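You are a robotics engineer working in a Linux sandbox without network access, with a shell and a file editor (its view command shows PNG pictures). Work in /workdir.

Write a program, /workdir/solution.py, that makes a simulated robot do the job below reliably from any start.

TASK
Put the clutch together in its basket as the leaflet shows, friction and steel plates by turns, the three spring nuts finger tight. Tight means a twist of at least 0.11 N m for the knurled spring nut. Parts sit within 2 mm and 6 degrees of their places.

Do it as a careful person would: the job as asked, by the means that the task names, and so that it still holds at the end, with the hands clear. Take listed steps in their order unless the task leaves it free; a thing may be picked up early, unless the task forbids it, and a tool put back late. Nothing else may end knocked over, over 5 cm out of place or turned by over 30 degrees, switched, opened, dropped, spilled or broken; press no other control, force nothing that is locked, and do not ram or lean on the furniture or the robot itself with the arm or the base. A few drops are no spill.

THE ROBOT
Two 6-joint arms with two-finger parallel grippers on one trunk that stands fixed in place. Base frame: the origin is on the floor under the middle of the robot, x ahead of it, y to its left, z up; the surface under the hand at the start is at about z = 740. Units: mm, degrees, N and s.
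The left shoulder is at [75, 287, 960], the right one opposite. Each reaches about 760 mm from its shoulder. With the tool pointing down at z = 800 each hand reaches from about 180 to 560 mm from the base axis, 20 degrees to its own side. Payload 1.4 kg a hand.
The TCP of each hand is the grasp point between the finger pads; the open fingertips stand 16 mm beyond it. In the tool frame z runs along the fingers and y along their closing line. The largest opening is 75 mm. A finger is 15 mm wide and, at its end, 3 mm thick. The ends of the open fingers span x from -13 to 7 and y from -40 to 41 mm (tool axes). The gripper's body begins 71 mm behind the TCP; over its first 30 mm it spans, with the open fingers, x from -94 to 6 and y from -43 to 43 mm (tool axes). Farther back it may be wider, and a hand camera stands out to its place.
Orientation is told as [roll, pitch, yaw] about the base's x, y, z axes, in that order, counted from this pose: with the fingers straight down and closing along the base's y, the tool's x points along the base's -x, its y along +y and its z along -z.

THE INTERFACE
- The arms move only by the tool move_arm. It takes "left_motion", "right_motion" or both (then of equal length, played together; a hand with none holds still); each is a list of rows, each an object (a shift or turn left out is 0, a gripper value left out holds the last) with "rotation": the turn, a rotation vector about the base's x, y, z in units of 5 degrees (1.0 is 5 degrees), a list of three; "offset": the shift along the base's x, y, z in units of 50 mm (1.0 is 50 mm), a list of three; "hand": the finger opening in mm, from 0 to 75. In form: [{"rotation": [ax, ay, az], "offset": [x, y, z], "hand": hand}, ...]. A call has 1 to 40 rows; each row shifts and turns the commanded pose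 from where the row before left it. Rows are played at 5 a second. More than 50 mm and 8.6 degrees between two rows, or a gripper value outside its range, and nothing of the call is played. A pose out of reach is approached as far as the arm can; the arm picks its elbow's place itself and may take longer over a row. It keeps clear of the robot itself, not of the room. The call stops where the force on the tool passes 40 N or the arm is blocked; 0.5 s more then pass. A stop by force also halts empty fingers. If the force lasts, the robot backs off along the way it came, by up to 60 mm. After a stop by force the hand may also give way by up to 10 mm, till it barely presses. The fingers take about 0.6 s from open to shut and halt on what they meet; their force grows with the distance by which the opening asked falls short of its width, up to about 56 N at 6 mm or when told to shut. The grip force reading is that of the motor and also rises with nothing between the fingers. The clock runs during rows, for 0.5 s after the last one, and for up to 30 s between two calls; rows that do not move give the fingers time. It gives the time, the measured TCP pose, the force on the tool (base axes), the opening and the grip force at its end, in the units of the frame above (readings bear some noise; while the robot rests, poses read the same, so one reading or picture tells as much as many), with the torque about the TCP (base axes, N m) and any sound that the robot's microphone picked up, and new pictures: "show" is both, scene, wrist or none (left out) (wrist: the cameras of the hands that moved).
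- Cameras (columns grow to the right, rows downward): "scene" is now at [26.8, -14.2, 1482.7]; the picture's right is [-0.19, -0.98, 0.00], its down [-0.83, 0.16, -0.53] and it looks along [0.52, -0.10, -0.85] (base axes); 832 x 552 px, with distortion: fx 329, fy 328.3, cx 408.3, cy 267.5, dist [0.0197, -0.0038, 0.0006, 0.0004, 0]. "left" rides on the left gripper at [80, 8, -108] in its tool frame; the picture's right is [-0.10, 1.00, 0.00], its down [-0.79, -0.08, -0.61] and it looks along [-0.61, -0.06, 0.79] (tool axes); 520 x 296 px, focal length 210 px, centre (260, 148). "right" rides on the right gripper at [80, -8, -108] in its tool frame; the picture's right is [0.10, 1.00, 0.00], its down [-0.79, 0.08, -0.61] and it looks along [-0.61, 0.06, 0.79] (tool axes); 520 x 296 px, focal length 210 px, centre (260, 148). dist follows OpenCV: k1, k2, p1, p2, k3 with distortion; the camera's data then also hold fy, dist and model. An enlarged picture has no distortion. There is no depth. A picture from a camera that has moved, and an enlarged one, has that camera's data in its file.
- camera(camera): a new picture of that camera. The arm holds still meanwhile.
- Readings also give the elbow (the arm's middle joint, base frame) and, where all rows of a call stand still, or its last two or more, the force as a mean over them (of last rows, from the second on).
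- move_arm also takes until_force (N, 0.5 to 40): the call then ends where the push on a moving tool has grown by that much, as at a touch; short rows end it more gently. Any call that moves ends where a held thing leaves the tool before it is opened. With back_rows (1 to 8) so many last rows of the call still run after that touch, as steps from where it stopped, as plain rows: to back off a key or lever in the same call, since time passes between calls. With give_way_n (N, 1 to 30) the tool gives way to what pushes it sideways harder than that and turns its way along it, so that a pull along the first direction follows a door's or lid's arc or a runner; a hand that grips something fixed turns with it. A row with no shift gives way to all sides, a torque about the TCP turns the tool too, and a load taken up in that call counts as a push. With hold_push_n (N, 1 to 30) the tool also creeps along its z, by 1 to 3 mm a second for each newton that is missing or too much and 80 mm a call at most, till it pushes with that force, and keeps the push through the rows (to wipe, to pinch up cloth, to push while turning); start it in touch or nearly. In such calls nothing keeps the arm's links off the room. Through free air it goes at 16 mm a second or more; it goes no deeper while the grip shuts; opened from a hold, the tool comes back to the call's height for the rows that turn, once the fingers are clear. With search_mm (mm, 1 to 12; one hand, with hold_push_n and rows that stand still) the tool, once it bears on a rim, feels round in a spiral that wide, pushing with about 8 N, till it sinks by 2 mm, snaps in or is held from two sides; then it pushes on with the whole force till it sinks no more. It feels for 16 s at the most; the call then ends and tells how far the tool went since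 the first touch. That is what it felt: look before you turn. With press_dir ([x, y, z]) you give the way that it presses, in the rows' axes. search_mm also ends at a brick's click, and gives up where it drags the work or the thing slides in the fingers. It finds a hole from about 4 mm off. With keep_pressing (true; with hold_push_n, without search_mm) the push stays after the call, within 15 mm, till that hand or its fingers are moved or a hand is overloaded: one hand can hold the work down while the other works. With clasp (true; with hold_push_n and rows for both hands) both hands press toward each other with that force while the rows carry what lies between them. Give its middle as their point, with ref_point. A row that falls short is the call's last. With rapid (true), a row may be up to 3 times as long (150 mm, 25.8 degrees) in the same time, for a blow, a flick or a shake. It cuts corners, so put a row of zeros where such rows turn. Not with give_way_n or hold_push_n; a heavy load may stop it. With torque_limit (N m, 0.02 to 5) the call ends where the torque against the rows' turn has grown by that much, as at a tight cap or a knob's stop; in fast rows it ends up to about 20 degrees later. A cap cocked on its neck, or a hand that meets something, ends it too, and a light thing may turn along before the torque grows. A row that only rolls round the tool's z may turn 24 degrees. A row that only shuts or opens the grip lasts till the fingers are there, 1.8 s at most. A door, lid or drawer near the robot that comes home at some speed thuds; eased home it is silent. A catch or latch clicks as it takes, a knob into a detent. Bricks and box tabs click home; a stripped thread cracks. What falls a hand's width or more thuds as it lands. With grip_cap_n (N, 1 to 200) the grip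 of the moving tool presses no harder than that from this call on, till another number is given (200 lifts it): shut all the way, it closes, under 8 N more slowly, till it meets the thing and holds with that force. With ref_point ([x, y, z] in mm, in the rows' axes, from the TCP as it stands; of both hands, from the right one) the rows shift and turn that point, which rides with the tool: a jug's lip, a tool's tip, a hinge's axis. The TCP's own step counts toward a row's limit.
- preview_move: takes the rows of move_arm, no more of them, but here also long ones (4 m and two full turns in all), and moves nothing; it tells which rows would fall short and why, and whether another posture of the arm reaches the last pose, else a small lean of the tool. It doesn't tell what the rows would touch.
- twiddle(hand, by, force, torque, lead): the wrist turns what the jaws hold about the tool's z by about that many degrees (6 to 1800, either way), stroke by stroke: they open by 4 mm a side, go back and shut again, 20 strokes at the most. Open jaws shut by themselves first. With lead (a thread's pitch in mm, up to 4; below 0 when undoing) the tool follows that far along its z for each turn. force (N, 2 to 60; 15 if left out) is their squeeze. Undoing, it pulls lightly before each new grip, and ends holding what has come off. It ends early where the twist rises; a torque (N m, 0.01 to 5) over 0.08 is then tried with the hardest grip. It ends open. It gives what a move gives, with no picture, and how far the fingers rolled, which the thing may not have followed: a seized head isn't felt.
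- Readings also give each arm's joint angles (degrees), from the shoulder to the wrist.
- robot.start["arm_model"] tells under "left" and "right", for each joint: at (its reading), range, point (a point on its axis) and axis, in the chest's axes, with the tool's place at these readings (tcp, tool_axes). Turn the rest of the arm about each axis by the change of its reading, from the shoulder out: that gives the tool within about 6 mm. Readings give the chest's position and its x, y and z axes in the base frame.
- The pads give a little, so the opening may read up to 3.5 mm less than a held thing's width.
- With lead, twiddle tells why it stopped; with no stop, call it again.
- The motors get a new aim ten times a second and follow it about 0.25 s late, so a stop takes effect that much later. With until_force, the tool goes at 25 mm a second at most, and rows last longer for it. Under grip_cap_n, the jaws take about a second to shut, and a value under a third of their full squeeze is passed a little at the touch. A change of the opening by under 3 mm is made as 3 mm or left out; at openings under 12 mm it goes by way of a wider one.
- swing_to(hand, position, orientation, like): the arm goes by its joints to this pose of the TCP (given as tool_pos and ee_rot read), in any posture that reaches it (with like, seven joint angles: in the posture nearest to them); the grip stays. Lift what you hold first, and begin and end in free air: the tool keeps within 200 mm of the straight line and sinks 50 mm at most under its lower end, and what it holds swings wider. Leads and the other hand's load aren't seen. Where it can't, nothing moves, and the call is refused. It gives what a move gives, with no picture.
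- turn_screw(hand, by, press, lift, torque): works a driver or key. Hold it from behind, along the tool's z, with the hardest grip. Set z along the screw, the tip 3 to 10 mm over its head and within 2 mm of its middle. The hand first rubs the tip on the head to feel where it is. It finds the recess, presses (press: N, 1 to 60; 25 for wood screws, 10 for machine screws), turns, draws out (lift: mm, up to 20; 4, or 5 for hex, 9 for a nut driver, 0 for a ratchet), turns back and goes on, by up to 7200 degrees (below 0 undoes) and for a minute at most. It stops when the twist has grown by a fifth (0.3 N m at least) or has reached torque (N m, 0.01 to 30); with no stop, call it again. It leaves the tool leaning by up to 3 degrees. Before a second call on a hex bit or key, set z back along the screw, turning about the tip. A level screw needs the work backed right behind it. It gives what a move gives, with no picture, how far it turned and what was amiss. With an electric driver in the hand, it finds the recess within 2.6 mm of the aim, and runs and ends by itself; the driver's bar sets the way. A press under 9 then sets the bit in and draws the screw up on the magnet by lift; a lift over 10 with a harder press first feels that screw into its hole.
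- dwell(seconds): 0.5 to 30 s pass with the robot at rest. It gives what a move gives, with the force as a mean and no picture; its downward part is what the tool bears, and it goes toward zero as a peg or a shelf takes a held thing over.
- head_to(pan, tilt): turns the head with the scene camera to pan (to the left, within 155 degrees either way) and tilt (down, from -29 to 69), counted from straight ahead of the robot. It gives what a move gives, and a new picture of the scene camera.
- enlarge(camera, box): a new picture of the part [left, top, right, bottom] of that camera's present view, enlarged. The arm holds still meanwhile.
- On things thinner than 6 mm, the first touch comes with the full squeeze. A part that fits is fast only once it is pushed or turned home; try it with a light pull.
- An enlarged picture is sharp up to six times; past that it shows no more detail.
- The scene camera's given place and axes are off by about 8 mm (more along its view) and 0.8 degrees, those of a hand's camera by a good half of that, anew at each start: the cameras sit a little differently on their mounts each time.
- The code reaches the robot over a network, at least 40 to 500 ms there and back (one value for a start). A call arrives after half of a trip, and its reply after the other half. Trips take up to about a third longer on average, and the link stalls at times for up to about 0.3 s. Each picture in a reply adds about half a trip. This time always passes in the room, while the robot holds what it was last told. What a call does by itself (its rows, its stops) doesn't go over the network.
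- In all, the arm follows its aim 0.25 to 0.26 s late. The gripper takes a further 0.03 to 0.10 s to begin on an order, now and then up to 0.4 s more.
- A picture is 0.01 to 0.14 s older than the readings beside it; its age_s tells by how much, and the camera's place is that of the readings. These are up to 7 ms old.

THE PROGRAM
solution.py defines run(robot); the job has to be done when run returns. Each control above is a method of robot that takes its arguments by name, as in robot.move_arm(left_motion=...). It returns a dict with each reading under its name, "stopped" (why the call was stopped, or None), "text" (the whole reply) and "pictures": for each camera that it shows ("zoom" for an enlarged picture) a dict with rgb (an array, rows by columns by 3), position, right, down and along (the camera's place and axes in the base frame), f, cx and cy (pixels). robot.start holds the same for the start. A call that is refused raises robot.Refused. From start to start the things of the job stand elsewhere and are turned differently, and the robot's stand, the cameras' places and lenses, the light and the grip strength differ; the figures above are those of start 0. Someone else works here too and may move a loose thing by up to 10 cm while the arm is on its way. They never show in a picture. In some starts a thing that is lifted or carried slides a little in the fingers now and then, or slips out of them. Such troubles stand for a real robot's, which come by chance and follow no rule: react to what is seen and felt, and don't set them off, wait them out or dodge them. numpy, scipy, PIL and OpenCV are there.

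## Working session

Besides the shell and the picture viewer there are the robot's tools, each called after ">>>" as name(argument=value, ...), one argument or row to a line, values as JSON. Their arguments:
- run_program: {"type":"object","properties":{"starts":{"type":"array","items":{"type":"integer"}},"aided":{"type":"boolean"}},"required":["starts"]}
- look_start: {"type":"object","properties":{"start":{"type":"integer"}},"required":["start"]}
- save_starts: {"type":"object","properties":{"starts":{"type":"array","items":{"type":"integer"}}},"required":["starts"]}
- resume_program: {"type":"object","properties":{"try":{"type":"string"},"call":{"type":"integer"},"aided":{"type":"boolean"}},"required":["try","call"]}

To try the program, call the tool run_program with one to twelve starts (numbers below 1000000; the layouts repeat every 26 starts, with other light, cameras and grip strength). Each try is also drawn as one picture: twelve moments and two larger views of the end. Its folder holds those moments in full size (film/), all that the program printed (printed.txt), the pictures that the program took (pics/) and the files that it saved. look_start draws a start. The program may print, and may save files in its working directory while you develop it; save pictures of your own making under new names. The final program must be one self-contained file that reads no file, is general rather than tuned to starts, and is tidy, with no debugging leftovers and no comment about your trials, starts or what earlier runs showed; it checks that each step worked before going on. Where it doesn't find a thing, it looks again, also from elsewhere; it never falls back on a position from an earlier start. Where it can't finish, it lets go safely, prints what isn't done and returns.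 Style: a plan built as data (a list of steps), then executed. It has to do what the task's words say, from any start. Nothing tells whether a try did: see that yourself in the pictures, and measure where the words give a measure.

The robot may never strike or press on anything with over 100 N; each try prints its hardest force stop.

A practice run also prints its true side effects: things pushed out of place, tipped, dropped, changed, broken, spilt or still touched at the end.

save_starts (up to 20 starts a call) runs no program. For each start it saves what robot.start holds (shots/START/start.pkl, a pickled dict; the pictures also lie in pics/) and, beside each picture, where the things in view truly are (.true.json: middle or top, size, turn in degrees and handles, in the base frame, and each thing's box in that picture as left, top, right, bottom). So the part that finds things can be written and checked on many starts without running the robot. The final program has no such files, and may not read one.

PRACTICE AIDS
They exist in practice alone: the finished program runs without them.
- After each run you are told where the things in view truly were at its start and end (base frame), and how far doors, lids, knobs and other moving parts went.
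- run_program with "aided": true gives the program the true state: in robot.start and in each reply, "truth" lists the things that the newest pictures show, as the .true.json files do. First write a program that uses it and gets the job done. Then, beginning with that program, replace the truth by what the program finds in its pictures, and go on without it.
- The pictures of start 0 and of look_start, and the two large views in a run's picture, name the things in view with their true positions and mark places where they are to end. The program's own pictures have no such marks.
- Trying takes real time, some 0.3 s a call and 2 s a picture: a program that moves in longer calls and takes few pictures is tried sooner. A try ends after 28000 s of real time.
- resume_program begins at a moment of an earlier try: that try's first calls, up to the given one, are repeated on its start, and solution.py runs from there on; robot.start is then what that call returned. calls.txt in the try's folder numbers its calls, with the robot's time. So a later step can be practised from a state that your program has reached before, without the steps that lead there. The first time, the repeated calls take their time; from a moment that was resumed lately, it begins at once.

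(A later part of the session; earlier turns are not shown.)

```bash
cd /workdir && sed -n 900,1450p solution.py
```

```text
    def heed(self, reply):
        self.read(reply)
        if reply['stopped']:
            self.command = self.told()
            raise Mishap(reply['stopped'])

    def anchor(self):
        """Tells the robot the commanded pose outright, since rows tell only changes and what they lose adds up."""
        R = self.command[:3, :3] @ tool_axes(0, 0)
        angles = [bearing(R[2, ::-1]), -math.asin(R[2, 0]) / DEG, bearing(R[:, 0])]
        with contextlib.suppress(self.robot.Refused):
            self.heed(self.robot.swing_to(hand=self.side, position=self.command[:3, 3].tolist(), orientation=angles,
                                          like=self.reading[self.side + '_joint angles']))

    def fall_short(self):
        """The robot has not followed the rows; its commanded pose is now the one that holds the arm where it is."""
        self.command = self.chain.forward(self.q + self.bias + self.friction * self.joints.side)[0]
        self.anchor()
        raise Mishap(f'the {self.side} arm has fallen short of a move')

    def lead_for(self, q, push):
        """How far each joint has to be led to bear what the hand holds, and to push with that or with the fingertips."""
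        T, J = self.chain.forward(q)
        point, weight = (self.held.local[:3, 3], KINDS[self.held.kind].weight) if self.held else (TIP, 0.0)
        return carried(J, T[:3, :3] @ point)[:3].T @ (push + UP * weight) / DEG ** 2 / self.STIFFNESS

    def drive(self, path, width=None, pushes=0.0, touching=False, far=False):
        """Takes the joints along a path, leading each by its friction. Where it ends in free air, the lead is learnt."""
        commands, before, way = [], self.q, np.zeros(6)
        moving = np.abs(np.array(path) - self.q).max(0) > 0.03
        for q, push in zip(path, np.broadcast_to(pushes, (len(path), 3))):
            way = np.where(np.abs(q - before) > 0.005, np.sign(q - before), way) * moving
            commands.append(q + self.bias + self.friction * way + self.lead_for(q, push))
            before = q
        self.play(commands, np.broadcast_to(width, len(path)))
        if far:
            self.anchor()
        if not touching:
            if norm(gap(self.told(), self.chain.forward(path[-1])[0]) / ([30] * 3 + [7] * 3)) > 1:
                self.fall_short()
            short = np.clip(path[-1] - self.q, -0.8, 0.8) * np.abs(way)
            self.bias = np.clip(self.bias + 0.3 * short, -1.4, 1.4)
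            self.friction = np.clip(self.friction + 0.1 * short * way, 0.6 * self.FRICTION, 1.6 * self.FRICTION)

    def glide(self, *goals, pace=25.0, width=None):
        """Moves the hand along straight lines through the goals, by pace mm a row."""
        poses = []
        for here, goal in zip((self.hand.T,) + goals, goals):
            motion = gap(here, goal)
            n = int(1 + max(norm(motion[:3]), 4 * norm(motion[3:])) / pace)
            poses += [moved(here, motion * (i + 1) / n) for i in range(n)]
        self.drive(self.track(poses), width)

    def feel(self, goal, pivot, press, reach, twist, rows=30):
        """Takes the hand down to goal and works it to and fro there, about a pivot on the hand, under a light push."""
        here, t = self.hand.T, np.arange(1.0, rows + 1)
        ahead = polar(1, bearing(here[:3, 3] - self.foot))
        swell = np.clip(np.minimum(t - 3, rows - t) / 4, 0, 1)
        waves = [swell * np.sin(2 * math.pi * t / period) for period in (7, 11, 5)]
        shifts = reach * (np.outer(waves[0], ahead) + 0.7 * np.outer(waves[1], np.cross(UP, ahead)))
        poses = []
        for share, shift, turn in zip(np.clip(t / 6, 0, 1), shifts, twist * waves[2]):
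            T = moved(here, share * gap(here, goal))
            poses.append(upright(put(T, pivot) + shift, turn) @ frame(-put(T, pivot)) @ T)
        drag = self.DRAG * swell[:, None] * unit(np.gradient(shifts, axis=0))
        self.drive(self.track(poses), pushes=press * np.clip((t[:, None] - 3) / 4, 0, 1) * (drag - UP), touching=True)

    def relax(self):
        self.drive([self.q], touching=True)

    def lift(self, height=45.0):
        self.glide(raised(self.hand.T, height), pace=9)

    def aloft(self, T, near):
        """The joint readings for a pose, raised till hand and load pass over everything and drawn in to a bent elbow."""
        points = np.vstack([Fingers.skin(20)] + ([put(self.held.local, self.held.shape.edges[0])] if self.held else []))
        T = raised(T, max(0.0, self.CRUISE - put(T, points)[:, 2].min()))
        for inward in range(0, 80, 5):
            q, miss = self.solve(frame(polar(-inward, bearing(T[:3, 3] - self.foot))) @ T, near)
            if q[2] > 25 and miss < 0.5:
                break
        return q

    def between(self, a, b):
        motion = gap(self.chain.forward(a)[0], self.chain.forward(b)[0])
        n = int(1 + max(norm(motion[:3]) / 28, norm(motion[3:]) / 6))
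        return [a + (b - a) * (i + 1) / n for i in range(n)]

    def travel(self, goal, width=None):
        """Moves the hand to goal: up, across at a safe height, and down."""
        end, miss = self.solve(goal, self.ready(goal))
        if miss > 15:
            raise Mishap(f'the {self.side} hand cannot reach where it is to go')
        up, over = self.aloft(self.hand.T, self.q), self.aloft(goal, end)
        across = [self.aloft(self.pose(q), q) for q in self.between(up, over)]
        self.drive(self.between(self.q, up) + across + self.between(over, end), width, far=True)

    def ready(self, goal):
        """A plain posture that faces goal."""
        return np.array([bearing(goal[:3, 3] - self.foot) * self.chain.axes[0, 2], 45, 80, 20, 90, 0])

    def trim(self, now, goal, tolerance):
        """Moves a frame that rides on the hand toward goal, by those joints that promise to leave the least miss."""
        J = self.chain.forward(self.q + self.joints.errors[:6])[1]
        J[:, 2] += self.joints.stray(self.q + 0.5) - self.joints.stray(self.q - 0.5)
        J = carried(J, now[:3, 3] - self.hand.place) / np.array(tolerance)[:, None]
        miss, options = gap(now, goal) / tolerance, []
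        for chosen in list(itertools.product((0, 1), repeat=6))[1:]:
            A = J * chosen
            step = np.linalg.solve(A.T @ A + 0.02 * np.eye(6), A.T @ miss)
            options.append((norm(miss - A @ step) ** 2 + norm(A * self.SCATTER) ** 2, step))
        step = min(options, key=lambda o: o[0])[1]
        play = -self.joints.errors[12:] * (np.sign(step) - self.joints.side) * (step != 0)
        self.drive([self.q + step + play])

    def grip(self, width, force=200):
        self.send([{'hand': float(width)}] * 2, grip_cap_n=force)



# --------------------------------------------------------------------------------------------------------- work cell

class Part(Link):
    def __init__(self, belief, kind, parent, T, sigma):
        super().__init__(belief, parent, inv(parent.T) @ T, sigma, SHAPES[kind])
        self.kind, self.taken_at = kind, None


class Spring(Part):
    """How its wire is turned about the axis is sought in each picture, and kept out of the frame that the hands go by."""
    phase = 0.0

    def absorb(self, step):
        self.phase += step[5]
        super().absorb(step * [1, 1, 1, 1, 1, 0])

    def seen_from(self, other):
        T, rates = super().seen_from(other)
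        return T @ upright(yaw=self.phase), rates

    def fit(self, view, links, screens):
        self.shape = SHAPES['patch' if isinstance(view, RedView) else 'spring']
        if isinstance(view, RedView):
            return super().fit(view, links, screens)
        self.loosen([0, 0, 0, 0, 0, 20])
        fits = {}
        for self.phase in range(0, 360, 60):
            fits[self.phase] = super().fit(view, links, screens)
        self.phase = max(fits, key=lambda phase: fits[phase].score)
        return fits[self.phase]


class Cell:
    """The robot, its cameras and the parts, with all that is believed about them."""
    SEEN, SURE = 0.3, 0.42

    def __init__(self, robot):
        self.robot, self.belief = robot, Belief()
        self.board = Link(self.belief, None, frame(UP * BOARD), [0, 0, 6, 0, 0, 0])
        self.arms = [Arm(robot, self.belief, side) for side in ('left', 'right')]
        self.lens = robot.start['pictures']['scene']
        self.head = Link(self.belief, None, told_frame(self.lens), np.zeros(6))
        self.scene = Link(self.belief, self.head, np.eye(4), [8, 8, 12, 0.7, 0.7, 0.7])
        self.parts, self.basket, self.arm, self.mishaps = [], None, self.arms[0], 0

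    def add(self, kind, T, sigma, parent=None):
        self.parts.append((Spring if kind == 'spring' else Part)(self.belief, kind, parent or self.board, T, sigma))
        return self.parts[-1]

    def remove(self, part):
        if part in self.parts:
            self.parts.remove(part)
            self.belief.dismiss(part)

    def all(self, kind):
        return [p for p in self.parts if p.kind == kind]

    def loose(self, kinds=KINDS):
        return [p for p in self.parts if p.kind in kinds and p.parent is self.board]

    def off_board(self, points):
        """How far points lie outside the board's outline; below 0 inside."""
        return (np.abs(put(inv(self.basket.T), points)[..., :2] - BOARD_MIDDLE) - BOARD_HALF).max(-1)

    def ground(self, points):
        """The height of the board, or beside it of the table, under these points."""
        return self.board.place[2] - BOARD_THICKNESS * (self.off_board(points) > 0.5)

    def zoom(self, arm, points, margins):
        """An enlarged picture of these points, by the arm's camera or, with no arm, by the scene camera."""
        camera, lens, name = (arm.camera, arm.lens, arm.side) if arm else (self.scene, self.lens, 'scene')
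        size, points = np.array(lens['rgb'].shape[1::-1]), put(inv(camera.T), points)
        scale = lens['f'] / np.maximum(points[:, 2:], 40)
        uv, slack = points[:, :2] * scale + [lens['cx'], lens['cy']], np.reshape(margins, (-1, 1)) * scale
        low, high = np.clip((uv - slack).min(0), 0, size), np.clip((uv + slack).max(0), 0, size)
        half = size / 2 * np.clip(((high - low) / size).max(), 1 / 6, 1)
        middle = np.clip((low + high) / 2, half, size - half)
        box = [int(round(v)) for v in (*(middle - half), *(middle + half))]
        shot = self.robot.enlarge(camera=name, box=box)['pictures']['zoom']
        f, centre = np.array([shot['f'], shot.get('fy', shot['f'])]), np.array([shot['cx'], shot['cy']]) - 0.5
        return View(shot['rgb'], f, centre, camera)

    def picture(self, arm, links):
        """An enlarged picture that holds these links, wherever they may be."""
        camera = arm.camera if arm else self.scene
        points = [put(link.T, link.shape.outline(put(inv(link.T), camera.place))[0]) for link in links]
        return self.zoom(arm, np.vstack(points), np.repeat([4 + 2 * link.doubt(camera) for link in links], [len(p) for p in points]))

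    def fit(self, view, links):
        near = [p for p in self.parts if p.kind != 'peg' and any(norm(p.place - link.place) < 150 for link in links)]
        return links[0].fit(view, links, near + [arm.hand for arm in self.arms])

    def find(self, view, links, widen=None):
        """Fits the links to the view, learns from those that are found there, and tells whether the first one is.

        Where that one fits worse than it should, widen() allows for more, which stands if it makes the fit better."""
        first, fit = links[0], self.fit(view, links)
        if widen and fit.scores.get(first, 0) < max(self.SURE, 0.85 * first.score):
            cov = self.belief.cov.copy()
            widen()
            wider = self.fit(view, links)
            if wider.scores.get(first, 0) > fit.scores.get(first, 0) + 0.06:
                fit = wider
            else:
                self.belief.cov = cov
        fit.seen = {i: seen for i, seen in fit.seen.items() if fit.scores[links[i]] >= self.SEEN}
        if 0 in fit.seen:
            first.score = fit.scores[first]
            fit.commit()
        return 0 in fit.seen

    def turn_head(self, pan, tilt):
        picture = self.robot.head_to(pan=float(pan), tilt=float(tilt))['pictures']['scene']
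        self.head.hang(None, told_frame(picture), [1.5, 1.5, 1.5, 0.2, 0.2, 0.2])

    def park(self, arm):
        """Folds the arm high at its own side, out of the way of the other and of the view."""
        side = np.sign(arm.foot[1])
        place = np.array([290, side * np.clip(side * self.basket.place[1] + 390 if self.basket else 340, 300, 430), BOARD + 295])
        if norm(arm.hand.place - place) > 60:
            arm.travel(frame(place, tool_axes(bearing(place - arm.foot), 15)))

    def use(self, arm):
        """Parks the other arm, or with no arm both."""
        for other in self.arms:
            if other is not arm:
                self.park(other)
        self.arm = arm or self.arm


def hand_at(tip, heading, tilt):
    """The hand's frame that has the leading corner of the fingertips at tip."""
    axes = tool_axes(heading, tilt)
    return frame(tip - axes @ TIP, axes)


# ----------------------------------------------------------------------------------------------------------- finding

Guess = collections.namedtuple('Guess', 'kind T sigma parent bonus', defaults=(None, 0.0))


def leans(*angles):
    """Axes that lean by these angles to all sides, about eight degrees apart."""
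    return [tipped(a, toward) @ rotation(-UP * toward) for a in angles for toward in np.arange(0, 360, 480 / max(a, 1))]


class Finding(Cell):
    """Finding parts of which nothing is known yet."""
    REGION = (-320, 190), (-480, 480)

    def rate(self, view, guess):
        """How well a guess can be fitted, how much of it is in sight, and where the fit puts it."""
        part = self.add(*guess[:4])
        fit = self.fit(view, [part])
        self.remove(part)
        return fit.score + guess.bonus, fit.shares.get(part, 0), view.camera.T @ fit.frame(0)

    def best(self, view, guesses, in_sight=0.5):
        """The score and the guess that fit best, and where the fit puts it. Guesses that are mostly hidden count less."""
        rated = [(self.rate(view, guess), guess) for guess in guesses]
        return max(((score * min(1, share / in_sight), guess, T) for (score, share, T), guess in rated), key=lambda r: r[0])

    def adopt(self, view, guess):
        part = self.add(*guess[:4])
        if self.find(view, [part]):
            return part
        self.remove(part)
        return None

    def sweep(self, view, kind, places, axes):
        """Slides a part's big circles over the view, round each of the places. Gives scores and frames, best first."""
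        circles = [s.edges()[1] for s in SHAPES[kind].solids if type(s) is Round and s.r > 25]
        points, along = (np.vstack(a)[::len(circles) + 1] for a in zip(*circles))
        back, found = inv(view.camera.T), []
        for place in places:
            middle, reach = view.shown(place), 50 * view.scale(place)
< truncated lines 297-302 >
...bda f: -f[0])

    def region(self, step, heights=(0,)):
        """Places all over the board and the table round it."""
        xs, ys = (np.linspace(low, high, int(2 + (high - low) / step)) for low, high in self.REGION)
        return put(self.basket.T, list(itertools.product(xs, ys, heights)))

    def find_basket(self, arm):
        places = np.array(list(itertools.product(range(300, 861, 80), range(-400, 401, 80), [BOARD])), float)
        view, sites = self.zoom(arm, places, 30), []
        for _, _, T in self.sweep(view, 'basket', places, [np.eye(3)]):
            if len(sites) < 5 and all(apart(T[:3, 3], site) > 40 for site in sites):
                sites.append(T[:3, 3])
        for site in sites:
            view = self.zoom(arm, [site + UP * 25], 100)
            score, guess, _ = self.best(view, [Guess('basket', upright(site, yaw), [6, 6, 0, 0.2, 0.2, 7]) for yaw in (0, -15, 15)])
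            self.basket = self.adopt(view, guess) if score > self.SURE else None
            if self.basket:
                for x, y in PEGS:
                    self.add('peg', self.basket.T @ frame([x, y, 0]), np.zeros(6), self.basket)
                return True
        return False

    def support(self, kind, place):
        """How high a part would lie at a place."""
        rails = self.all('rails')
        if kind in RINGS and (not rails or any(apart(place, r.place) < 25 for r in rails)):
            return self.board.place[2] + SHAPES['rails'].height
        return self.ground(place)

    def postures(self, view, kind, T, yaws):
        """Guesses for a big part that is shown at T: as it is given there, and lying flat."""
        flat = view.hit(view.shown(T[:3, 3]), self.support(kind, T[:3, 3]))
        guesses = [Guess(kind, T @ upright(yaw=yaw), [6, 6, 8, 4, 4, 8]) for yaw in yaws]
        return guesses + [Guess(kind, upright(flat, yaw_of(T) + yaw), [4, 4, 0.3, 0.3, 0.3, 8], None, 0.04) for yaw in yaws if lean(T) < 10]

    def find_big(self, arm, view, missing, axes, heights):
        """Looks for the missing plates and hub wherever their circles show, and tells by a closer picture what lies there."""
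        kinds = [kind for kind in +missing if kind not in SMALL]
        proposals = [p for kind in kinds for p in self.sweep(view, kind, self.region(80, heights), axes)]
        tried = []
        for _, _, site in sorted(proposals, key=lambda p: -p[0]):
            place, left = site[:3, 3], sum(missing[kind] for kind in kinds)
            if left <= 0 or len(tried) >= 7 + 2 * len(kinds):
                break
            known = tried + [p.place for p in self.loose() if p.kind not in SMALL] + [self.basket.place + UP * z for z in (30, 55)]
            if any(norm(view.shown(place) - view.shown(other)) < 22 * view.scale(place) for other in known):
                continue
            tried.append(place)
            close = self.zoom(arm, [place + UP * 12], 72)
            rough = [self.best(close, self.postures(close, kind, site, [0])) for kind in KINDS if kind not in SMALL]
            fine = [self.best(close, self.postures(close, guess.kind, T, range(0, KINDS[guess.kind].period, 15)))
                    for score, guess, T in rough if score > max(0.25, 0.8 * max(r[0] for r in rough))]
            propped = [f for f in fine if lean(f[2]) < 22 or apart(f[2][:3, 3], self.basket.place) < 135]
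            score, guess, _ = max(propped, key=lambda f: f[0], default=(0, None, None))
            if score > self.SURE and missing[guess.kind] > 0 and self.adopt(close, guess):
                missing[guess.kind] -= 1

    def stances(self, view, kind, uv):
        """Guesses for a spring or nut that is shown at uv: standing, leaning or lying."""
        shape = SHAPES[kind]
        middle, radius, guesses = UP * shape.height / 2, shape.solids[0].r, []
        place = view.hit(uv, self.board.place[2] + middle[2])
        floor, doubt = self.ground(place), 0.3 if abs(self.off_board(place)) > 14 else 5.0
        for plate in self.all('pressure plate'):
            top = plate.place[2] + 4.1
            if apart(view.hit(uv, top + middle[2]), plate.place) < 54:
                floor, doubt = top, 1.0
        for angle, toward in [(0, 0)] + [(40, a) for a in range(0, 360, 60)] + [(90, a) for a in range(0, 180, 30)]:
            R = tipped(angle, toward)
            place = view.hit(uv, floor + middle[2] * R[2, 2] + radius * abs(R[2, 0]))
            sigma = {0: [4, 4, doubt, 0.3, 0.3, 0], 40: [4, 4, 4, 15, 15, 0], 90: [doubt, 4, 4, 13, 0.5, 0]}[angle]
            guesses.append(Guess(kind, frame(place - R @ middle, R), sigma, None, {0: 0.05, 40: -0.03, 90: 0.0}[angle]))
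        return guesses

    def find_small(self, arm, view, missing, kind):
        """Looks for the missing springs or nuts where their colour is densest, and fits them to a closer picture."""
        height, (rows, columns) = SHAPES[kind].height, np.indices(view.rgb.shape[:2])
        colour = tint(view.rgb, kind)
        outline = view.shown(put(self.basket.T, [(x, y, height) for x in np.linspace(*self.REGION[0], 9) for y in np.linspace(*self.REGION[1], 17)]))
        colour *= cv2.fillConvexPoly(np.zeros_like(colour), cv2.convexHull(np.clip(outline, -1e4, 1e4).astype('i4')), 1)

        def blank(point):
            u, v = view.shown(point)
            colour[np.hypot(columns - u, rows - v) < 12 * view.scale(point)] = 0
        for hub, angle in itertools.product([h for h in self.all('hub') if h.parent is self.basket], THREE):
            for z in (32, 42, 52, 58):
                blank(put(hub.T, polar(STUD_CIRCLE, angle, z)))
        for part in self.loose([kind]):
            blank(put(part.T, UP * height / 2))
        for _ in range(missing[kind] + 4):
            dense = cv2.GaussianBlur(colour, (0, 0), 5 * view.scale(view.hit(view.centre, BOARD)))
            uv = np.array(np.unravel_index(dense.argmax(), dense.shape))[::-1]
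            if missing[kind] <= 0 or dense.max() < 0.12:
                break
            guesses = self.stances(view, kind, uv)
            middle = put(guesses[0].T, UP * height / 2)
            blank(middle)
            close = self.zoom(arm, [middle], 30)
            close = RedView(close, middle) if kind == 'spring' else close
            score, guess, T = self.best(close, guesses)
            if lean(T) < 18:
                score, guess, T = self.best(close, guesses[:1])
            fresh = all(norm(put(T, UP * height / 2) - put(p.T, UP * height / 2)) > 11 for p in self.all(kind))
            if score > self.SURE + 0.06 and fresh and self.adopt(close, guess):
                missing[kind] -= 1
                blank(put(T, UP * height / 2))

    def survey(self, arm, wanted, kinds=KINDS):
        """Looks over the board for those of the wanted parts that are not known yet."""
        missing = collections.Counter({kind: wanted[kind] - len(self.loose([kind])) for kind in kinds})
        view = self.zoom(arm, self.region(200), 10)
        self.find_big(arm, view, missing, leans(0, 8), [5])
        self.find_big(arm, view, missing, leans(0, 8, 16, 24, 32), [10, 50])
        for kind in SMALL:
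            self.find_small(arm, view, missing, kind)


# ----------------------------------------------------------------------------------------------------- grip planning

Grip = collections.namedtuple('Grip', 'frame width opening cost')
Move = collections.namedtuple('Move', 'cost part arm grip flip seat')
TILTS = (10, 20, 28, 35, 41, 46, 50, 54, 58)


def pinch(middle, heading, tilt, depth, back=0.0):
    """The hand's frame that has middle between the pads, the fingertips reaching so far below it."""
    slope, height = math.tan(abs(tilt) * DEG), min(depth, 6.0)
    ahead = (min(height / slope, 12 * math.cos(tilt * DEG)) - height * slope) / 2 + back
    corner = TIP if tilt > 0 else np.array([Fingers.BACK[-1], 0, TIP[2]])
    axes = tool_axes(heading, tilt)
    return frame(np.array(middle) - polar(ahead * np.sign(tilt), heading, depth) - axes @ corner, axes)


@functools.lru_cache(maxsize=None)
def grips_of(kind):
    """The ways to hold a part, in its own frame, the best first."""
    grips = []
    for tilt in TILTS + (-20,) * (kind in SMALL):
        cost = ((tilt - 25) / 20) ** 2
        if kind == 'hub':
            grips += [Grip(pinch(polar(11.25 if k % 2 else -11.25, 60 * k, 30), 60 * k, tilt, 6), 48, 60, cost) for k in range(6)]
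        elif kind in RINGS:
            spans = {'friction plate': ((41.5, 54), (41.5, 59.9)), 'steel plate': ((37.75, 54), (33.75, 54))}[kind]
            for angle, side, (depth, extra) in itertools.product(range(0, 360, 30), (-90, 90), ((5, 0), (3, 4), (1, 8))):
                inner, outer = spans[angle in SIX]
                site = polar((inner + outer) / 2, angle, 1)
                grips.append(Grip(pinch(site, angle + side, tilt, depth), outer - inner, outer - inner + 10, cost + extra))
        else:
            width, height = {'pressure plate': (15.9, 15), 'spring': (15, 16.5), 'nut': (18, 9)}[kind]
            for heading, slack, back in itertools.product(range(0, 360, 15), (12, 6), (0, 4.5)):
                grips.append(Grip(pinch(UP * height, heading, tilt, 6, back), width, width + slack, cost + (12 - slack) / 3 + back / 2))
    return sorted(grips, key=lambda grip: grip.cost)


def lying_grips(part):
    """The ways to hold a spring or nut that lies on its side from above, in its own frame."""
    width, middle = 2 * part.shape.solids[0].r, put(part.T, UP * part.shape.height / 2)
    return [Grip(inv(part.T) @ pinch(middle, bearing(way * part.T[:3, 2]), tilt, 6, back), width, width + slack, (12 - slack) / 3 + back / 2)
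            for way, tilt, slack, back in itertools.product((1, -1), (28, 20, 10, 3, -8), (12, 6), (0, 4.5))]


def toward(grip):
    """The level direction from a part's axis to where it is gripped."""
    return unit(put(grip.frame, TIP) * [1, 1, 0])


def stationed(rise, dip, grip):
    """A part's frame so far over its place, its side opposite the grip dipping."""
    return frame(UP * rise, rotation(-dip * np.cross(UP, toward(grip))))


class Planner:
    """Rates poses of the hands by reach and by clearance."""
    BLOCKED, CAMERA = 30.0, (80, 0, -108)
    CROWDING = {0.0: BLOCKED, 0.5: 4.0, 1.5: 1.5, 3.0: 0.5, 6.0: 0.0}

    def __init__(self, cell, part):
        self.cell, self.part, self.known = cell, part, {}
        self.others = [(p.shape, p.place, inv(p.T)) for p in cell.parts if p is not part]

    @classmethod
    def strain(cls, arm, T):
        """How hard a pose is for the arm; infinite when it is out of reach or brings the camera too near the trunk."""
        swing = wrap(bearing(T[:3, 1]) - 90 - bearing(T[:3, 3] - arm.foot))
        if abs(swing) > 85 or abs(T[2, 1]) > 0.45 or apart(put(T, UP * -150), arm.foot) > 650:
            return math.inf
        q, miss = arm.solve(T, arm.ready(T))
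        room = np.minimum(q - arm.chain.range[:, 0], arm.chain.range[:, 1] - q).min()
        ahead, _, height = put(arm.chain.forward(q)[0], cls.CAMERA)
        if miss > 0.5 or room < 6 or ahead < np.interp(height, (848, 865), (205, 165)):
            return math.inf
        return (swing / 45) ** 2 + (max(0, 50 - q[2]) / 11) ** 2 + (max(0, 18 - room) / 8) ** 2

    def crowding(self, T, width, itself=None):
        """How near the hand comes to the ground, to the other parts and, where its frame is given, to the part itself."""
        points = put(T, Fingers.skin(round(width)))
        room = (points[:, 2] - self.cell.ground(points)).min()
        if room < -0.8:
            return math.inf
        near = [(shape, back) for shape, place, back in self.others if apart(place, T[:3, 3]) < shape.size + 170]
        near += [] if itself is None else [(self.part.shape, inv(itself))]
        return max(0.0, 2 - room) * 1.5 + sum(self.CROWDING[shape.clearance(put(back, points))] for shape, back in near)

    def cost(self, arm, T, width, itself=None):
        key = (arm.side, *np.round(T[:3].ravel(), 1))
            self.known[key] = self.strain(arm, T)
        if self.known[key] < math.inf and (key, width) not in self.known:
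            self.known[key, width] = self.crowding(T, width, itself)
        return self.known[key] + self.known.get((key, width), 0.0)

    def move(self, grips, seats, rise=0.0, dip=0.0, limit=BLOCKED):
        """The best way to bring the part to a station over one of the seats, if any costs less than limit.

        A spring or nut that has toppled may end either way up. Each mishap blurs the costs, so that other ways get tried."""
        part, best, rng = self.part, None, np.random.default_rng(self.cell.mishaps)
        flips = [np.eye(4)] + [frame(UP * part.shape.height, tipped(180, 0))] * (part.kind in SMALL)
        for grip, flip, arm in itertools.product(grips, flips, self.cell.arms):
            start, cost = part.T @ flip, grip.cost + self.cell.mishaps * rng.random()
            if cost < limit and lean(start) < 120 and lean(start @ grip.frame) > 110:
                cost += self.cost(arm, start @ grip.frame, grip.opening, start)
                for seat in seats if cost < limit else ():
                    total = cost + self.cost(arm, seat @ stationed(rise + 1.5, dip, grip) @ grip.frame, grip.width + 3)
                    if total < limit:
                        limit, best = total, Move(total, part, arm, grip, flip, seat)
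        return best

    def spots(self, step):
        """Free places on the board where the part can be laid down, each with its yaws so many degrees apart."""
        cell, part = self.cell, self.part
        if part.kind in RINGS:
            places = [rails.place + UP * rails.shape.height for rails in cell.all('rails')]
        else:
            places = put(cell.basket.T, list(itertools.product(range(-190, 51, 30), range(-330, 331, 30), [0])))
        others = [p for p in cell.parts if p is not part and not (p.kind == 'rails' and part.kind in RINGS)]
        free, room = [], 12 if part.kind in SMALL else -8
        for place in sorted(places, key=lambda p: apart(p, part.place) + 2 * abs(p[0] - 400)):
            if all(apart(place, p.place) > p.shape.size + part.shape.size + room for p in others):
                free += [place] * all(apart(place, other) > 80 for other in free)
        return [upright(place, yaw) for place in free[:4] for yaw in range(0, 360, step)]

    def beds(self):
        """Frames in which a part that lies on its side lies at a free place and aslant, so that it can be stood up."""
        T, shape, beds = self.part.T, self.part.shape, []
        for spot, turn in itertools.product(self.spots(360), (-65, 65, -115, 115)):
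            place = spot[:3, 3] + UP * shape.solids[0].r
            outward = min((place - arm.foot for arm in self.cell.arms), key=norm)
            beds.append(upright(place, bearing(outward) + turn - bearing(T[:3, 2])) @ frame(-put(T, UP * shape.height / 2)) @ T)
        return beds
```

```bash
cd /workdir && sed -n 1450,2000p solution.py
```

```text
        return beds


# ---------------------------------------------------------------------------------------------------------- handling

class Handling(Finding):
    """Looking, taking, setting in and laying down."""
    FINE, COARSE = np.array([0.8, 0.8, 1.5, 1.0, 1.0, 0.8]), np.array([1.2, 1.2, 0.9, 1.5, 1.5, 1.5])
    PADS, EMPTY = np.array([1.0, 0.0, 12.0]), 8.0

    @property
    def landmarks(self):
        return [self.basket] + [hub for hub in self.all('hub') if hub.parent is self.basket]

    def sight(self, arm, links):
        """Finds what the hand holds, and then the links, with the arm's camera."""
        def widen():
            arm.hand.loosen([3] * 3 + [0.6] * 3)
            if links[0] is not self.basket:
                links[0].jostle(links[0].local[:3, 3], [3, 3, 1, 1, 1, 5])
        held = arm.held
        if held and arm.width < self.EMPTY:
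            raise Mishap(f'the {held.kind} has slipped out of the fingers')
        arm.hand.loosen([0.6] * 3 + [0.1] * 3)
        if held:
            held.loosen([0.15] * 3 + [0.3] * 3)
            if not self.find(self.picture(arm, [held]), [held], lambda: held.jostle(self.PADS, [2.5, 0.7, 2.5, 3, 11, 3])):
                raise Mishap(f'the {held.kind} is not seen in the hand')
        if links and not self.find(self.picture(arm, links), links, widen):
            raise Mishap(f'the {links[0].kind} is not seen where it was')

    def shaken(self, arm, links):
        """Allows for what a touch may have shifted."""
        arm.hand.loosen([1.5] * 3 + [0.3] * 3)
        for link in links:
            link.loosen([0.05, 0.05, 0, 0, 0, 0.02] if link is self.basket else [0.3, 0.3, 0.1, 0.2, 0.2, 1.5])

    @staticmethod
    def steer(arm, link, goal, tolerance, allowed=1.2):
        """Trims the arm, by its readings alone, till a link that rides on the hand is at goal."""
        for _ in range(4):
            if norm(gap(link.T, goal) / tolerance) > allowed:
                arm.trim(link.T, goal, tolerance)

    def align(self, arm, link, goal, tolerance, watch, rounds):
        """Brings a link that rides on the hand to goal(), by turns of looking at the watched links and trimming."""
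        for attempt in range(rounds):
            self.sight(arm, watch)
            if norm(gap(link.T, goal()) / tolerance) < 1.4 * (1 + 0.15 * attempt):
                return
            self.steer(arm, link, goal(), tolerance, 1.2 * (1 + 0.15 * attempt))
        if norm(gap(link.T, goal()) / tolerance) > 5:
            raise Mishap(f'the {arm.side} hand does not get to where it should')

    def hover(self, arm, part, grip):
        """Takes a close look at a part from over the grip, a frame in the part's. Tells how far to rise to clear it."""
        above = put(part.T, part.shape.edges[0])[:, 2].max() - put(part.T @ grip.frame, TIP)[2] + 4
        goal = part.T @ grip.frame
        self.use(arm)
        poses = [frame(polar(-back, bearing(goal[:3, 1]) - 90, above + 45)) @ goal for back in (25, 12, 0)]
        arm.travel(min(poses, key=lambda T: Planner.strain(arm, T) == math.inf), grip.opening)
        self.sight(arm, [part])
        return above

    def descend(self, arm, part, grip, above):
        """Brings the open fingers round the part."""
        def goal(height=0.0):
            T = part.T @ grip.frame
            return raised(T, max(height, self.ground(put(T, TIP)) + 1 - put(T, TIP)[2]))
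        arm.glide(goal(above), pace=15)
        self.align(arm, arm.hand, lambda: goal(above), self.COARSE * [1, 1, 2, 1, 1, 1], [part], 3)
        arm.glide(goal(), pace=5)
        self.align(arm, arm.hand, goal, self.COARSE, [part], 3)
        if goal(-5)[2, 3] > goal()[2, 3] - 0.5:
            arm.feel(raised(goal(), -2), TIP, 1.5, 0.0, 0.0, 10)

    def take(self, move):
        """Grips the part and lifts it, unless a close look shows that it has to be taken otherwise."""
        _, part, arm, grip, flip, _ = move
        turned_grip = grip._replace(frame=flip @ grip.frame)
        above = self.hover(arm, part, turned_grip)
        if Planner(self, part).crowding(part.T @ turned_grip.frame, grip.opening) >= Planner.BLOCKED:
            return False
        self.descend(arm, part, turned_grip, above)
        arm.grip(0)
        if not -3.2 < arm.width - grip.width < 1.2:
            raise Mishap(f'the fingers did not close on the {part.kind}')
        local = inv(arm.hand.T) @ part.T @ flip
        local[1, 3] = inv(grip.frame)[1, 3]
        arm.held, part.taken_at = part, part.T @ flip
        part.hang(arm.hand, local, [1, 0.7, 1, 2.5, 2.5, 2.5])
        arm.lift(40)
        self.sight(arm, [])
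        return True

    def work_down(self, arm, grip, station):
        """Works the held part down to a station, a function that gives its frame there. Tells whether it got there."""
        part, kind, drift = arm.held, KINDS[arm.held.kind], np.zeros(6)
        probes = np.outer(kind.probes, toward(grip))

        def there():
            return (put(part.T, probes) - put(station(), probes))[:, 2].max() < 0.9
        for _ in range(kind.rounds):
            if there() or part.kind in SMALL and apart(part.place, station()[:3, 3]) > 6.5:
                break
            arm.feel(moved(station(), -drift) @ inv(part.local), part.local[:3, 3], kind.press, kind.reach, kind.twist)
            self.shaken(arm, self.landmarks)
            self.sight(arm, self.landmarks)
            drift += 0.5 * gap(station(), part.T) * [1, 1, 0, 0, 0, 1]
        return there() and apart(part.place, station()[:3, 3]) < {'spring': 5, 'nut': 3}.get(part.kind, math.inf)

    def set_in(self, arm, grip, stations):
        """Brings the held part over its place and works it in; if it catches, it is lifted and lined up anew."""
        part = arm.held
        arm.travel(raised(stations[0](), 25) @ inv(part.local))
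        self.sight(arm, self.landmarks)
        for _ in range(KINDS[part.kind].tries):
            slid = norm(gap(inv(grip.frame), part.local) / [4, 4, 4, 6, 6, 6]) > 1
            if slid and Planner(self, part).cost(arm, raised(stations[-1](), 2) @ inv(part.local), grip.width) >= Planner.BLOCKED:
                raise Mishap(f'the {part.kind} has slid in the fingers')
            arm.glide(stations[0]() @ inv(part.local), pace=6)
            self.align(arm, part, stations[0], self.FINE, self.landmarks, 4)
            if all(self.work_down(arm, grip, station) for station in stations[1:]):
                return
            arm.relax()
        if part.kind not in RINGS:
            raise Mishap(f'the {part.kind} does not go in')

    def let_go(self, arm, parent):
        part, arm.held = arm.held, None
        part.hang(parent, inv(parent.T) @ part.T, [2, 2, 1, 1, 1, 2])
        arm.relax()
        arm.grip(arm.width + 5.5)
        arm.lift()

    def lay_down(self, arm, spots):
        """Sets the held part down at the handiest of the spots, or else back where it was taken, till it stands."""
        part, planner = arm.held, Planner(self, arm.held)
        costs = [(planner.cost(arm, raised(T, 1.5) @ inv(part.local), arm.width + 4), T) for T in spots]
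        _, spot = min([(2 * Planner.BLOCKED, part.taken_at)] + costs, key=lambda c: c[0])
        arm.travel(raised(spot, 20) @ inv(part.local))
        arm.glide(raised(spot, 5) @ inv(part.local), pace=6)
        self.steer(arm, part, raised(spot, 5), self.COARSE)
        arm.feel(raised(spot, -3) @ inv(part.local), part.local[:3, 3], 1.5, 0.0, 0.0, 14)
        self.let_go(arm, self.board)

    def clear(self):
        """Frees the working hand after a mishap: it lays down what it still holds, opens and rises."""
        arm = self.arm
        for attempt in range(5):
            with contextlib.suppress(Mishap, self.robot.Refused):
                if arm.held and arm.width > self.EMPTY:
                    arm.lift(np.clip(Arm.CRUISE + 20 - arm.hand.place[2], 10, 45))
                    self.lay_down(arm, Planner(self, arm.held).spots(15) if attempt < 2 else [])
                else:
                    arm.grip(min(75, arm.width + 6))
                    arm.lift(np.clip(Arm.CRUISE + 20 - arm.hand.place[2], 10, 60))
                break
        self.remove(arm.held)
        arm.held = None

    def rub(self, part, seat):
        """Works a plate that hangs over its seat to and fro under a fingertip, where it stands highest."""
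        planner, options, watch = Planner(self, part), [], self.landmarks + [part]
        for angle, arm, tilt, swing in itertools.product(range(0, 360, 30), self.arms, TILTS[1::2], (-35, 0, 35)):
            spot = polar(46, angle, part.shape.height)
            tip, heading = put(part.T, spot), bearing(part.place - arm.foot) + swing
            cost = planner.cost(arm, hand_at(tip - UP * 2, heading, tilt), 2) + ((tilt - 25) / 20) ** 2 - 2 * tip[2]
            options.append((cost, arm, spot, heading, tilt))
        _, arm, spot, heading, tilt = min(options, key=lambda o: o[0])

        def touch(shift):
            return hand_at(put(part.T, spot) + shift, heading, tilt)
        self.use(arm)
        arm.travel(touch(UP * 35), 0)
        self.sight(arm, watch)
        arm.glide(touch(UP * 3), pace=8)
        self.align(arm, arm.hand, lambda: touch(UP * 3), self.COARSE, watch, 2)
        way = (put(seat, spot) - put(part.T, spot)) * [1, 1, 0]
        if norm(way) > 3:
            arm.feel(touch(-UP), TIP, 1.5, 0.0, 0.0, 8)
            drag = [touch(way * share - UP) for share in np.linspace(0, 1, int(3 + norm(way)))]
            arm.drive(arm.track(drag), pushes=1.5 * (Arm.DRAG * unit(way) - UP), touching=True)
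        arm.feel(touch(way - UP), TIP, 1.5, 2.2, 0.0, 36)
        arm.relax()
        arm.lift()


# -------------------------------------------------------------------------------------------------------------- nuts

class Turning:
    """Runs a nut down and tightens it. The hand has to lean, so it turns about the stud and not about the tool."""
    SWEEP, PITCH, HEIGHT, OPEN, SHUT, PRESS = 28.0, 1.0, 10.0, 25.0, 15.5, 1.5
    SQUEEZE, TIGHT, FIRM = 50.0, 0.14, 0.2

    def __init__(self, cell, nut, seat):
        self.cell, self.nut, self.seat = cell, nut, seat
        planner, options = Planner(cell, nut), []
        for arm, tilt, swing in itertools.product(cell.arms, TILTS, range(-50, 51, 10)):
            heading = bearing(nut.place - arm.foot) + swing
            middle = put(nut.parent.T @ seat, UP * (self.HEIGHT - 2))
            costs = [planner.cost(arm, pinch(middle, heading + turn, tilt, 6), self.OPEN) for turn in (-self.SWEEP, 0, self.SWEEP)]
            options.append((max(costs) + ((tilt - 30) / 20) ** 2, arm, heading, tilt))
        cost, self.arm, self.heading, self.tilt = min(options, key=lambda o: o[0])
        if cost == math.inf:
            raise Mishap('no hand can turn the nut')

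    @property
    def rise(self):
        return self.nut.local[2, 3] - self.seat[2, 3]

    def around(self, turn):
        return pinch(self.nut.place + UP * self.HEIGHT, self.heading + turn, self.tilt, 6)

    def look(self, doubt):
        self.cell.shaken(self.arm, self.cell.landmarks)
        self.nut.loosen([0.1, 0.1, doubt, 0.2, 0.2, 0])
        self.cell.sight(self.arm, [self.nut] + self.cell.landmarks)

    def swing_back(self):
        """Brings the open fingers to where a stroke begins."""
        arm = self.arm
        turn = wrap(bearing(arm.hand.T[:3, 1]) - 90 - self.heading)
        if self.SWEEP - turn > 5:
            arm.drive(arm.track(self.around(t) for t in np.linspace(turn, self.SWEEP, int(2 + (self.SWEEP - turn) / 7))))
        self.cell.steer(arm, arm.hand, self.around(self.SWEEP), np.array([2, 2, 2, 2.5, 2.5, 4]), 1.5)

    def stroke(self):
        """Grips the nut lightly, turns it clockwise, lets go and swings back."""
        arm = self.arm
        arc = arm.track(self.around(turn) for turn in np.linspace(self.SWEEP, -self.SWEEP, 9))
        rows = [(arc[0], self.SHUT, 0)] + [(q, self.SHUT, self.PRESS) for q in arc[1:]] + [(arc[-1], self.SHUT, 0)]
        path, widths, press = zip(*rows, *[(q, self.OPEN, 0) for q in arc[::-1]])
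        try:
            arm.drive(path, widths, -np.outer(press, UP))
            self.nut.local = raised(self.nut.local, -min(max(self.rise, 0), self.PITCH * self.SWEEP / 180))
        except Mishap:
            arm.grip(self.OPEN)
            self.look(0.3)
        self.swing_back()

    def seek(self):
        """Works a nut that does not sink onto its stud. It is not lifted for that, since it may have taken the thread."""
        arm, way = self.arm, (put(self.nut.parent.T, self.seat[:3, 3]) - self.nut.place) * [1, 1, 0]
        arm.grip(self.SHUT)
        arm.feel(frame(way - 2 * UP) @ arm.hand.T, TIP, self.PRESS, 2.0, 0.0)
        arm.relax()
        arm.grip(self.OPEN)
        self.nut.loosen([2, 2, 0, 2, 2, 0])
        self.look(1.5)

    def twists(self, press):
        """Turns the hand clockwise in steps. Gives after each the twist in N m, from the wrist's lag and the torque reading."""
        arm = self.arm
        for first, last in itertools.pairwise(np.linspace(self.SWEEP, -self.SWEEP, 5)):
            path = arm.track(self.around(turn) for turn in np.linspace(first, last, 5)[1:])
            arm.drive(path, pushes=-UP * press, touching=True)
            lagging = (arm.q - path[-1])[5] * DEG * Arm.STIFFNESS[5] / 1000 / arm.chain.forward(arm.q)[1][5, 5]
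            yield (lagging + arm.reading[arm.side + '_moment'][2]) / 2

    def firm_stroke(self, tare):
        """Turns the nut with a firm grip till it resists well or the stroke ends, and gives the greatest twist."""
        self.arm.grip(0, self.SQUEEZE)
        if abs(self.arm.width - 17) > 2:
            raise Mishap('the fingers did not close on the nut')
        peak = 0.0
        for twist, idle in zip(self.twists(self.PRESS), tare):
            peak = max(peak, twist - idle)
            if peak > self.FIRM:
                break
        self.arm.relax()
        self.arm.grip(self.OPEN)
        self.swing_back()
        return peak

    def run(self):
        """Runs the nut down while it is seen to sink, then tightens it till several strokes in a row find it tight."""
        cell, arm = self.cell, self.arm
        grip = Grip(inv(self.nut.T) @ self.around(self.SWEEP), 18, self.OPEN, 0)
        cell.descend(arm, self.nut, grip, cell.hover(arm, self.nut, grip))
        stalls = 0
        while self.rise > 0.4 and stalls < (2 if self.rise < 1.5 else 4):
            before, count = self.rise, int(min(6, self.rise / self.PITCH * 180 / self.SWEEP))
            for _ in range(count):
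                self.stroke()
            self.look(0.6)
            stalls = stalls + 1 if before - self.rise < 0.05 * count else 0
            if stalls and self.rise > 5:
                self.seek()
            self.swing_back()
        if self.rise > 1.5:
            raise Mishap('the nut does not run down')
        tare, peaks = list(self.twists(0.0)), [0.0]
        self.swing_back()
        for _ in range(16):
            peaks.append(self.firm_stroke(tare))
            self.look(0.2)
            if self.rise < 1.0 and (min(peaks[-2:]) > self.FIRM or min(peaks[-4:]) > self.TIGHT):
                return arm.lift()
            self.swing_back()
        raise Mishap('the nut does not get tight')


# ----------------------------------------------------------------------------------------------------------- the job

class Job(Handling):
    """The actions of the plan. Each does one round of work on its step and tells whether the step is done."""
    ROUNDS, MISHAPS = 16, 6
    LOOKS = ((130, 170, 15, 0), (60, 130, 35, 25), (40, 110, 45, -25))

    def __init__(self, robot):
        super().__init__(robot)
        self.gaze = robot.start['head pan, tilt']
        self.todo, self.surveyed, self.begun, self.touched = list(PLAN), False, None, False

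    def viewpoints(self):
        """Clears the view and gives the camera's arm, or None for the head, for one place to look from after another."""
        self.use(None)
        yield None
        for arm, y in itertools.product(self.arms, (120, 330)):
            self.use(arm)
            arm.travel(hand_at(np.array([330, y * np.sign(arm.foot[1]), BOARD + 230]), 0, 5), 75)
            yield arm
        self.use(None)
        for pan, tilt in ((25, 0), (-25, 0), (0, 10)):
            self.turn_head(self.gaze[0] + pan, min(68, self.gaze[1] + tilt))
            yield None
        self.turn_head(*self.gaze)

    def look_at_basket(self, arm, back, height, tilt, swing):
        """Looks at the basket from so far before and over it, or from as near to that as the arm reaches."""
        outward = bearing(self.basket.place - arm.foot)
        pose = hand_at(self.basket.place + polar(-back, outward + swing, height), outward + swing, tilt)
        poses = [frame(polar(-inward, outward)) @ pose for inward in range(0, 200, 10)]
        self.use(arm)
        arm.travel(min(poses, key=lambda T: Planner.strain(arm, T) > 3))
        self.sight(arm, self.landmarks)

    def locate(self, step):
        """Finds the basket."""
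        if not any(self.find_basket(arm) for arm in self.viewpoints()):
            raise Mishap('the basket is not found')
        return True

    def calibrate(self, step):
        """Lets each hand look at its fingers and at the basket, to learn how it differs from its readings."""
        for arm in self.arms:
            arm.grip(75)
            self.find(self.picture(arm, [arm.hand]), [arm.hand])
            for look in self.LOOKS:
                self.look_at_basket(arm, *look)
        return True

    def parent_of(self, step):
        return self.landmarks[step.on == 'hub']

    def seat_near(self, step, T):
        """The step's seat in its parent's frame, of its equal turns the one that is nearest to a frame there."""
        period = 1e-3 if step.kind in SMALL else KINDS[step.kind].period
        return upright(step.place, yaw_of(T) - wrap(yaw_of(T), period))

    def inspect(self, arm, step, left_at=None):
        """Looks how the step's part lies in the basket, where it was let go at a frame or has fallen. Gives it, if seen."""
        kind, seat = step.kind, self.parent_of(step).T @ frame(step.place)
        self.shaken(arm, self.landmarks)
        self.sight(arm, self.landmarks)
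        shape = SHAPES[kind]
        view = self.zoom(arm, put(seat, np.vstack([shape.edges[0], shape.edges[0] + UP * 15])), 12)
        top = self.basket.place[2] + KINDS[kind].stations[0][0] - seat[2, 3]

        def guesses(rises, yaws, play, turn):
            return [Guess(kind, raised(seat, rise) @ upright(yaw=yaw), [play, play, 2] + [play / 2 + min(rise / 4, 5)] * 2 + [turn],
                          self.parent_of(step)) for rise in rises for yaw in yaws]
        score, guess = 0.0, None
        if left_at is not None:
            score, guess, _ = self.best(view, guesses(np.arange(0, left_at[2, 3] - seat[2, 3] + 8, 4.0), [0], 0.8, 1.5), 0.1)
        if score < self.SURE:
            yaws = range(0, KINDS[kind].period, 15)
            other = self.best(view, guesses(np.arange(0, top + 2, 5.0), yaws, 4.0 if kind in RINGS else 2.0, 7.0), 0.1)
            guess = other[1] if other[0] > max(self.SURE, score + 0.06) else guess
        part = guess and self.adopt(view, guess)
        if part and part.place[2] < seat[2, 3] - 2.5:
            return self.remove(part)
        return part

    def take_stock(self, step):
        """Finds the loose parts anew. If the one that was being worked on is not among them, it may lie in the basket."""
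        for part in self.loose() + [self.begun]:
            self.remove(part)
        wanted, self.begun = collections.Counter(s.kind for s in self.todo), None
        if self.mishaps and step.kind in SMALL and self.arm.hand.place[2] < Arm.CRUISE + 60:
            self.survey(self.arm, wanted, [step.kind])
        for index, arm in enumerate(self.viewpoints()):
            self.survey(arm, wanted, [step.kind] if index else KINDS)
            found = len(self.loose([step.kind]))
            if (found < wanted[step.kind] or self.mishaps > 2) and self.touched and not index:
                nearest = min(self.arms, key=lambda a: apart(a.foot, self.basket.place))
                self.look_at_basket(nearest, *self.LOOKS[1 + self.mishaps % 2])
                self.begun = self.inspect(nearest, step)
            if self.begun or found >= (wanted[step.kind] if self.touched else 1):
                break
        if not self.all('rails'):
            for ring in self.loose(RINGS):
                self.add('rails', upright([*ring.place[:2], self.board.place[2]], yaw_of(self.basket.T)), np.zeros(6))
        self.surveyed = True

    def transfer(self, step, parts):
        """Sets the handiest of the parts in. One that cannot be set in as it lies is laid down anew. Tells if any can."""
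        parent, kind = self.parent_of(step), KINDS[step.kind]
        level = put(inv(self.basket.T) @ parent.T, step.place)[2]
        seats = [parent.T @ upright(step.place, turn) for turn in range(0, 360, kind.period)]
        move = None
        for part in parts:
            limit = move.cost if move else Planner.BLOCKED
            move = Planner(self, part).move(grips_of(step.kind), seats, kind.stations[-1][0] - level, kind.stations[-1][1], limit) or move
        if not move:
            return self.relay(parts)
        arm, seat = move.arm, inv(parent.T) @ move.seat
        if self.take(move):
            self.begun, self.touched = None, True
            stations = [lambda z=z, dip=dip: parent.T @ seat @ stationed(z - level, dip, move.grip) for z, dip in kind.stations]
            self.set_in(arm, move.grip, stations)
            self.begun = move.part
            if step.kind == 'nut':
                self.start_thread(arm)
            self.let_go(arm, parent)
            self.review(step)
        return True

    def relay(self, parts):
        """Takes one of the parts in whichever way it can be taken, and lays it down at a handier spot."""
        for part in parts:
            planner = Planner(self, part)
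            ways = [(grips_of(part.kind), planner.spots(15))]
            ways += [(lying_grips(part), planner.beds())] if part.kind in SMALL and lean(part.T) > 65 else []
            for grips, spots in ways:
                move = planner.move(grips, spots)
                if move:
                    if self.take(move):
                        self.begun, self.touched, self.surveyed = None, True, False
                        self.lay_down(move.arm, spots)
                    return True
        return False

    def start_thread(self, arm):
        """Gives the held nut its first turn. From then on it is part of the assembly, and is not lifted any more."""
        nut, T, middle = arm.held, arm.hand.T, arm.held.place
        path = arm.track(upright(middle, -turn) @ frame(-middle) @ T for turn in np.linspace(0, 25, 6))
        with contextlib.suppress(Mishap):
            arm.drive(path, pushes=-UP * 2, touching=True)
        nut.local = inv(arm.hand.T) @ upright(middle)

    def seated(self, step, part):
        """Whether the part is in its seat or, for a nut, on its stud."""
        miss = gap(self.seat_near(step, part.local), part.local)
        return (norm(miss[:2]) < (4.5 if step.kind in SMALL else 3) and lean(part.local) < (7 if step.kind in SMALL else 1.6)
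                and miss[2] < {'spring': 2.5, 'nut': 7.3}.get(step.kind, 1.6))

    def review(self, step):
        """Backs off to see how the part lies after it has been worked on. If that stays unclear, it looks from elsewhere."""
        arm, left_at = self.arm, self.begun.T
        back = 1.5 * (arm.hand.place[2] - self.basket.place[2] - 100)
        if back > 5:
            arm.glide(frame(polar(-back, bearing(arm.hand.T[:3, 1]) - 90)) @ arm.hand.T)
        self.remove(self.begun)
        self.begun = self.inspect(arm, step, left_at)
        sure = self.begun and step.kind not in SMALL and self.begun.score > self.SURE + 0.06
        if not (sure or self.begun and self.seated(step, self.begun)):
            self.remove(self.begun)
            self.look_at_basket(arm, *self.LOOKS[1])
            self.begun = self.inspect(arm, step, left_at)
        if not self.begun:
            raise Mishap(f'the {step.kind} is not seen in the basket')

    def install(self, step):
        """Brings a part to its seat: sets it in, rubs it home or takes it up again, and screws a nut tight."""
        if not self.surveyed:
            self.take_stock(step)
        part = self.begun
        if not part:
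            if not self.transfer(step, self.loose([step.kind])):
                raise Mishap(f'no {step.kind} is found that can be taken')
            return False
        seat = self.seat_near(step, part.local)
        if step.kind == 'nut':
            Turning(self, part, seat).run()
        elif not self.seated(step, part):
            rim, lowest = self.basket.place[2] + self.basket.shape.height, put(part.T, part.shape.edges[0])[:, 2].min()
            inside = step.kind in RINGS and apart(part.local[:3, 3], seat[:3, 3]) < 3 and lowest < rim - 2.5
            if inside or not self.transfer(step, [part]):
                if step.kind not in RINGS:
                    raise Mishap(f'the {step.kind} sits wrongly and cannot be taken')
                self.rub(part, part.parent.T @ seat)
                self.review(step)
            return False
        self.begun, self.touched = None, False
        return True

    def withdraw(self, step):
        """Takes the hands away, and looks whether all that lies on top is still in its place."""
        self.use(None)
        view = self.picture(None, self.landmarks)
        for part in [self.basket] + self.all('pressure plate') + self.all('nut'):
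            if not self.find(view, [part], lambda: self.scene.loosen([2] * 3 + [0.1] * 3)):
                raise Mishap(f'the {part.kind} is not seen in its place')
        return True

    def carry_out(self, step):
        """Works on a step till it is done, and tells whether it got done. After a mishap everything is looked for anew."""
        self.mishaps = 0
        for _ in range(self.ROUNDS):
            try:
                if step.action(self, step):
                    return True
            except (Mishap, self.robot.Refused) as mishap:
                print(f'{step.title}: {mishap}')
                self.mishaps, self.surveyed = self.mishaps + 1, False
                self.clear()
                if self.mishaps >= self.MISHAPS:
                    break
        return False


# A part's place is where its underside belongs, in the frame of the basket or of the hub.
Step = collections.namedtuple('Step', 'title action kind on place', defaults=(None, None, None))
PLAN = [
    Step('find the basket', Job.locate),
    Step('calibrate the hands', Job.calibrate),
    Step('put in the hub', Job.install, 'hub', 'basket', UP * 36),
    Step('put in friction plate 1', Job.install, 'friction plate', 'basket', UP * 40),
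    Step('put in steel plate 1', Job.install, 'steel plate', 'hub', UP * 7.3),
    Step('put in friction plate 2', Job.install, 'friction plate', 'basket', UP * 45.3),
    Step('put in steel plate 2', Job.install, 'steel plate', 'hub', UP * 12.6),
    Step('put in friction plate 3', Job.install, 'friction plate', 'basket', UP * 50.6),
    Step('put on the pressure plate', Job.install, 'pressure plate', 'hub', UP * 18.3),
    *[Step(f'put on spring {i}', Job.install, 'spring', 'hub', polar(STUD_CIRCLE, a, 22.4)) for i, a in enumerate(THREE, 1)],
    *[Step(f'screw on nut {i}', Job.install, 'nut', 'hub', polar(STUD_CIRCLE, a, 42.4)) for i, a in enumerate(THREE, 1)],
    Step('withdraw and check', Job.withdraw),
]


def run(robot):
    job = Job(robot)
    while job.todo and job.carry_out(job.todo[0]):
        print(f'Done: {job.todo.pop(0).title}')
    if job.todo:
        with contextlib.suppress(Mishap, robot.Refused):
            job.use(None)
        print('Not done: ' + '; '.join(step.title for step in job.todo))
```

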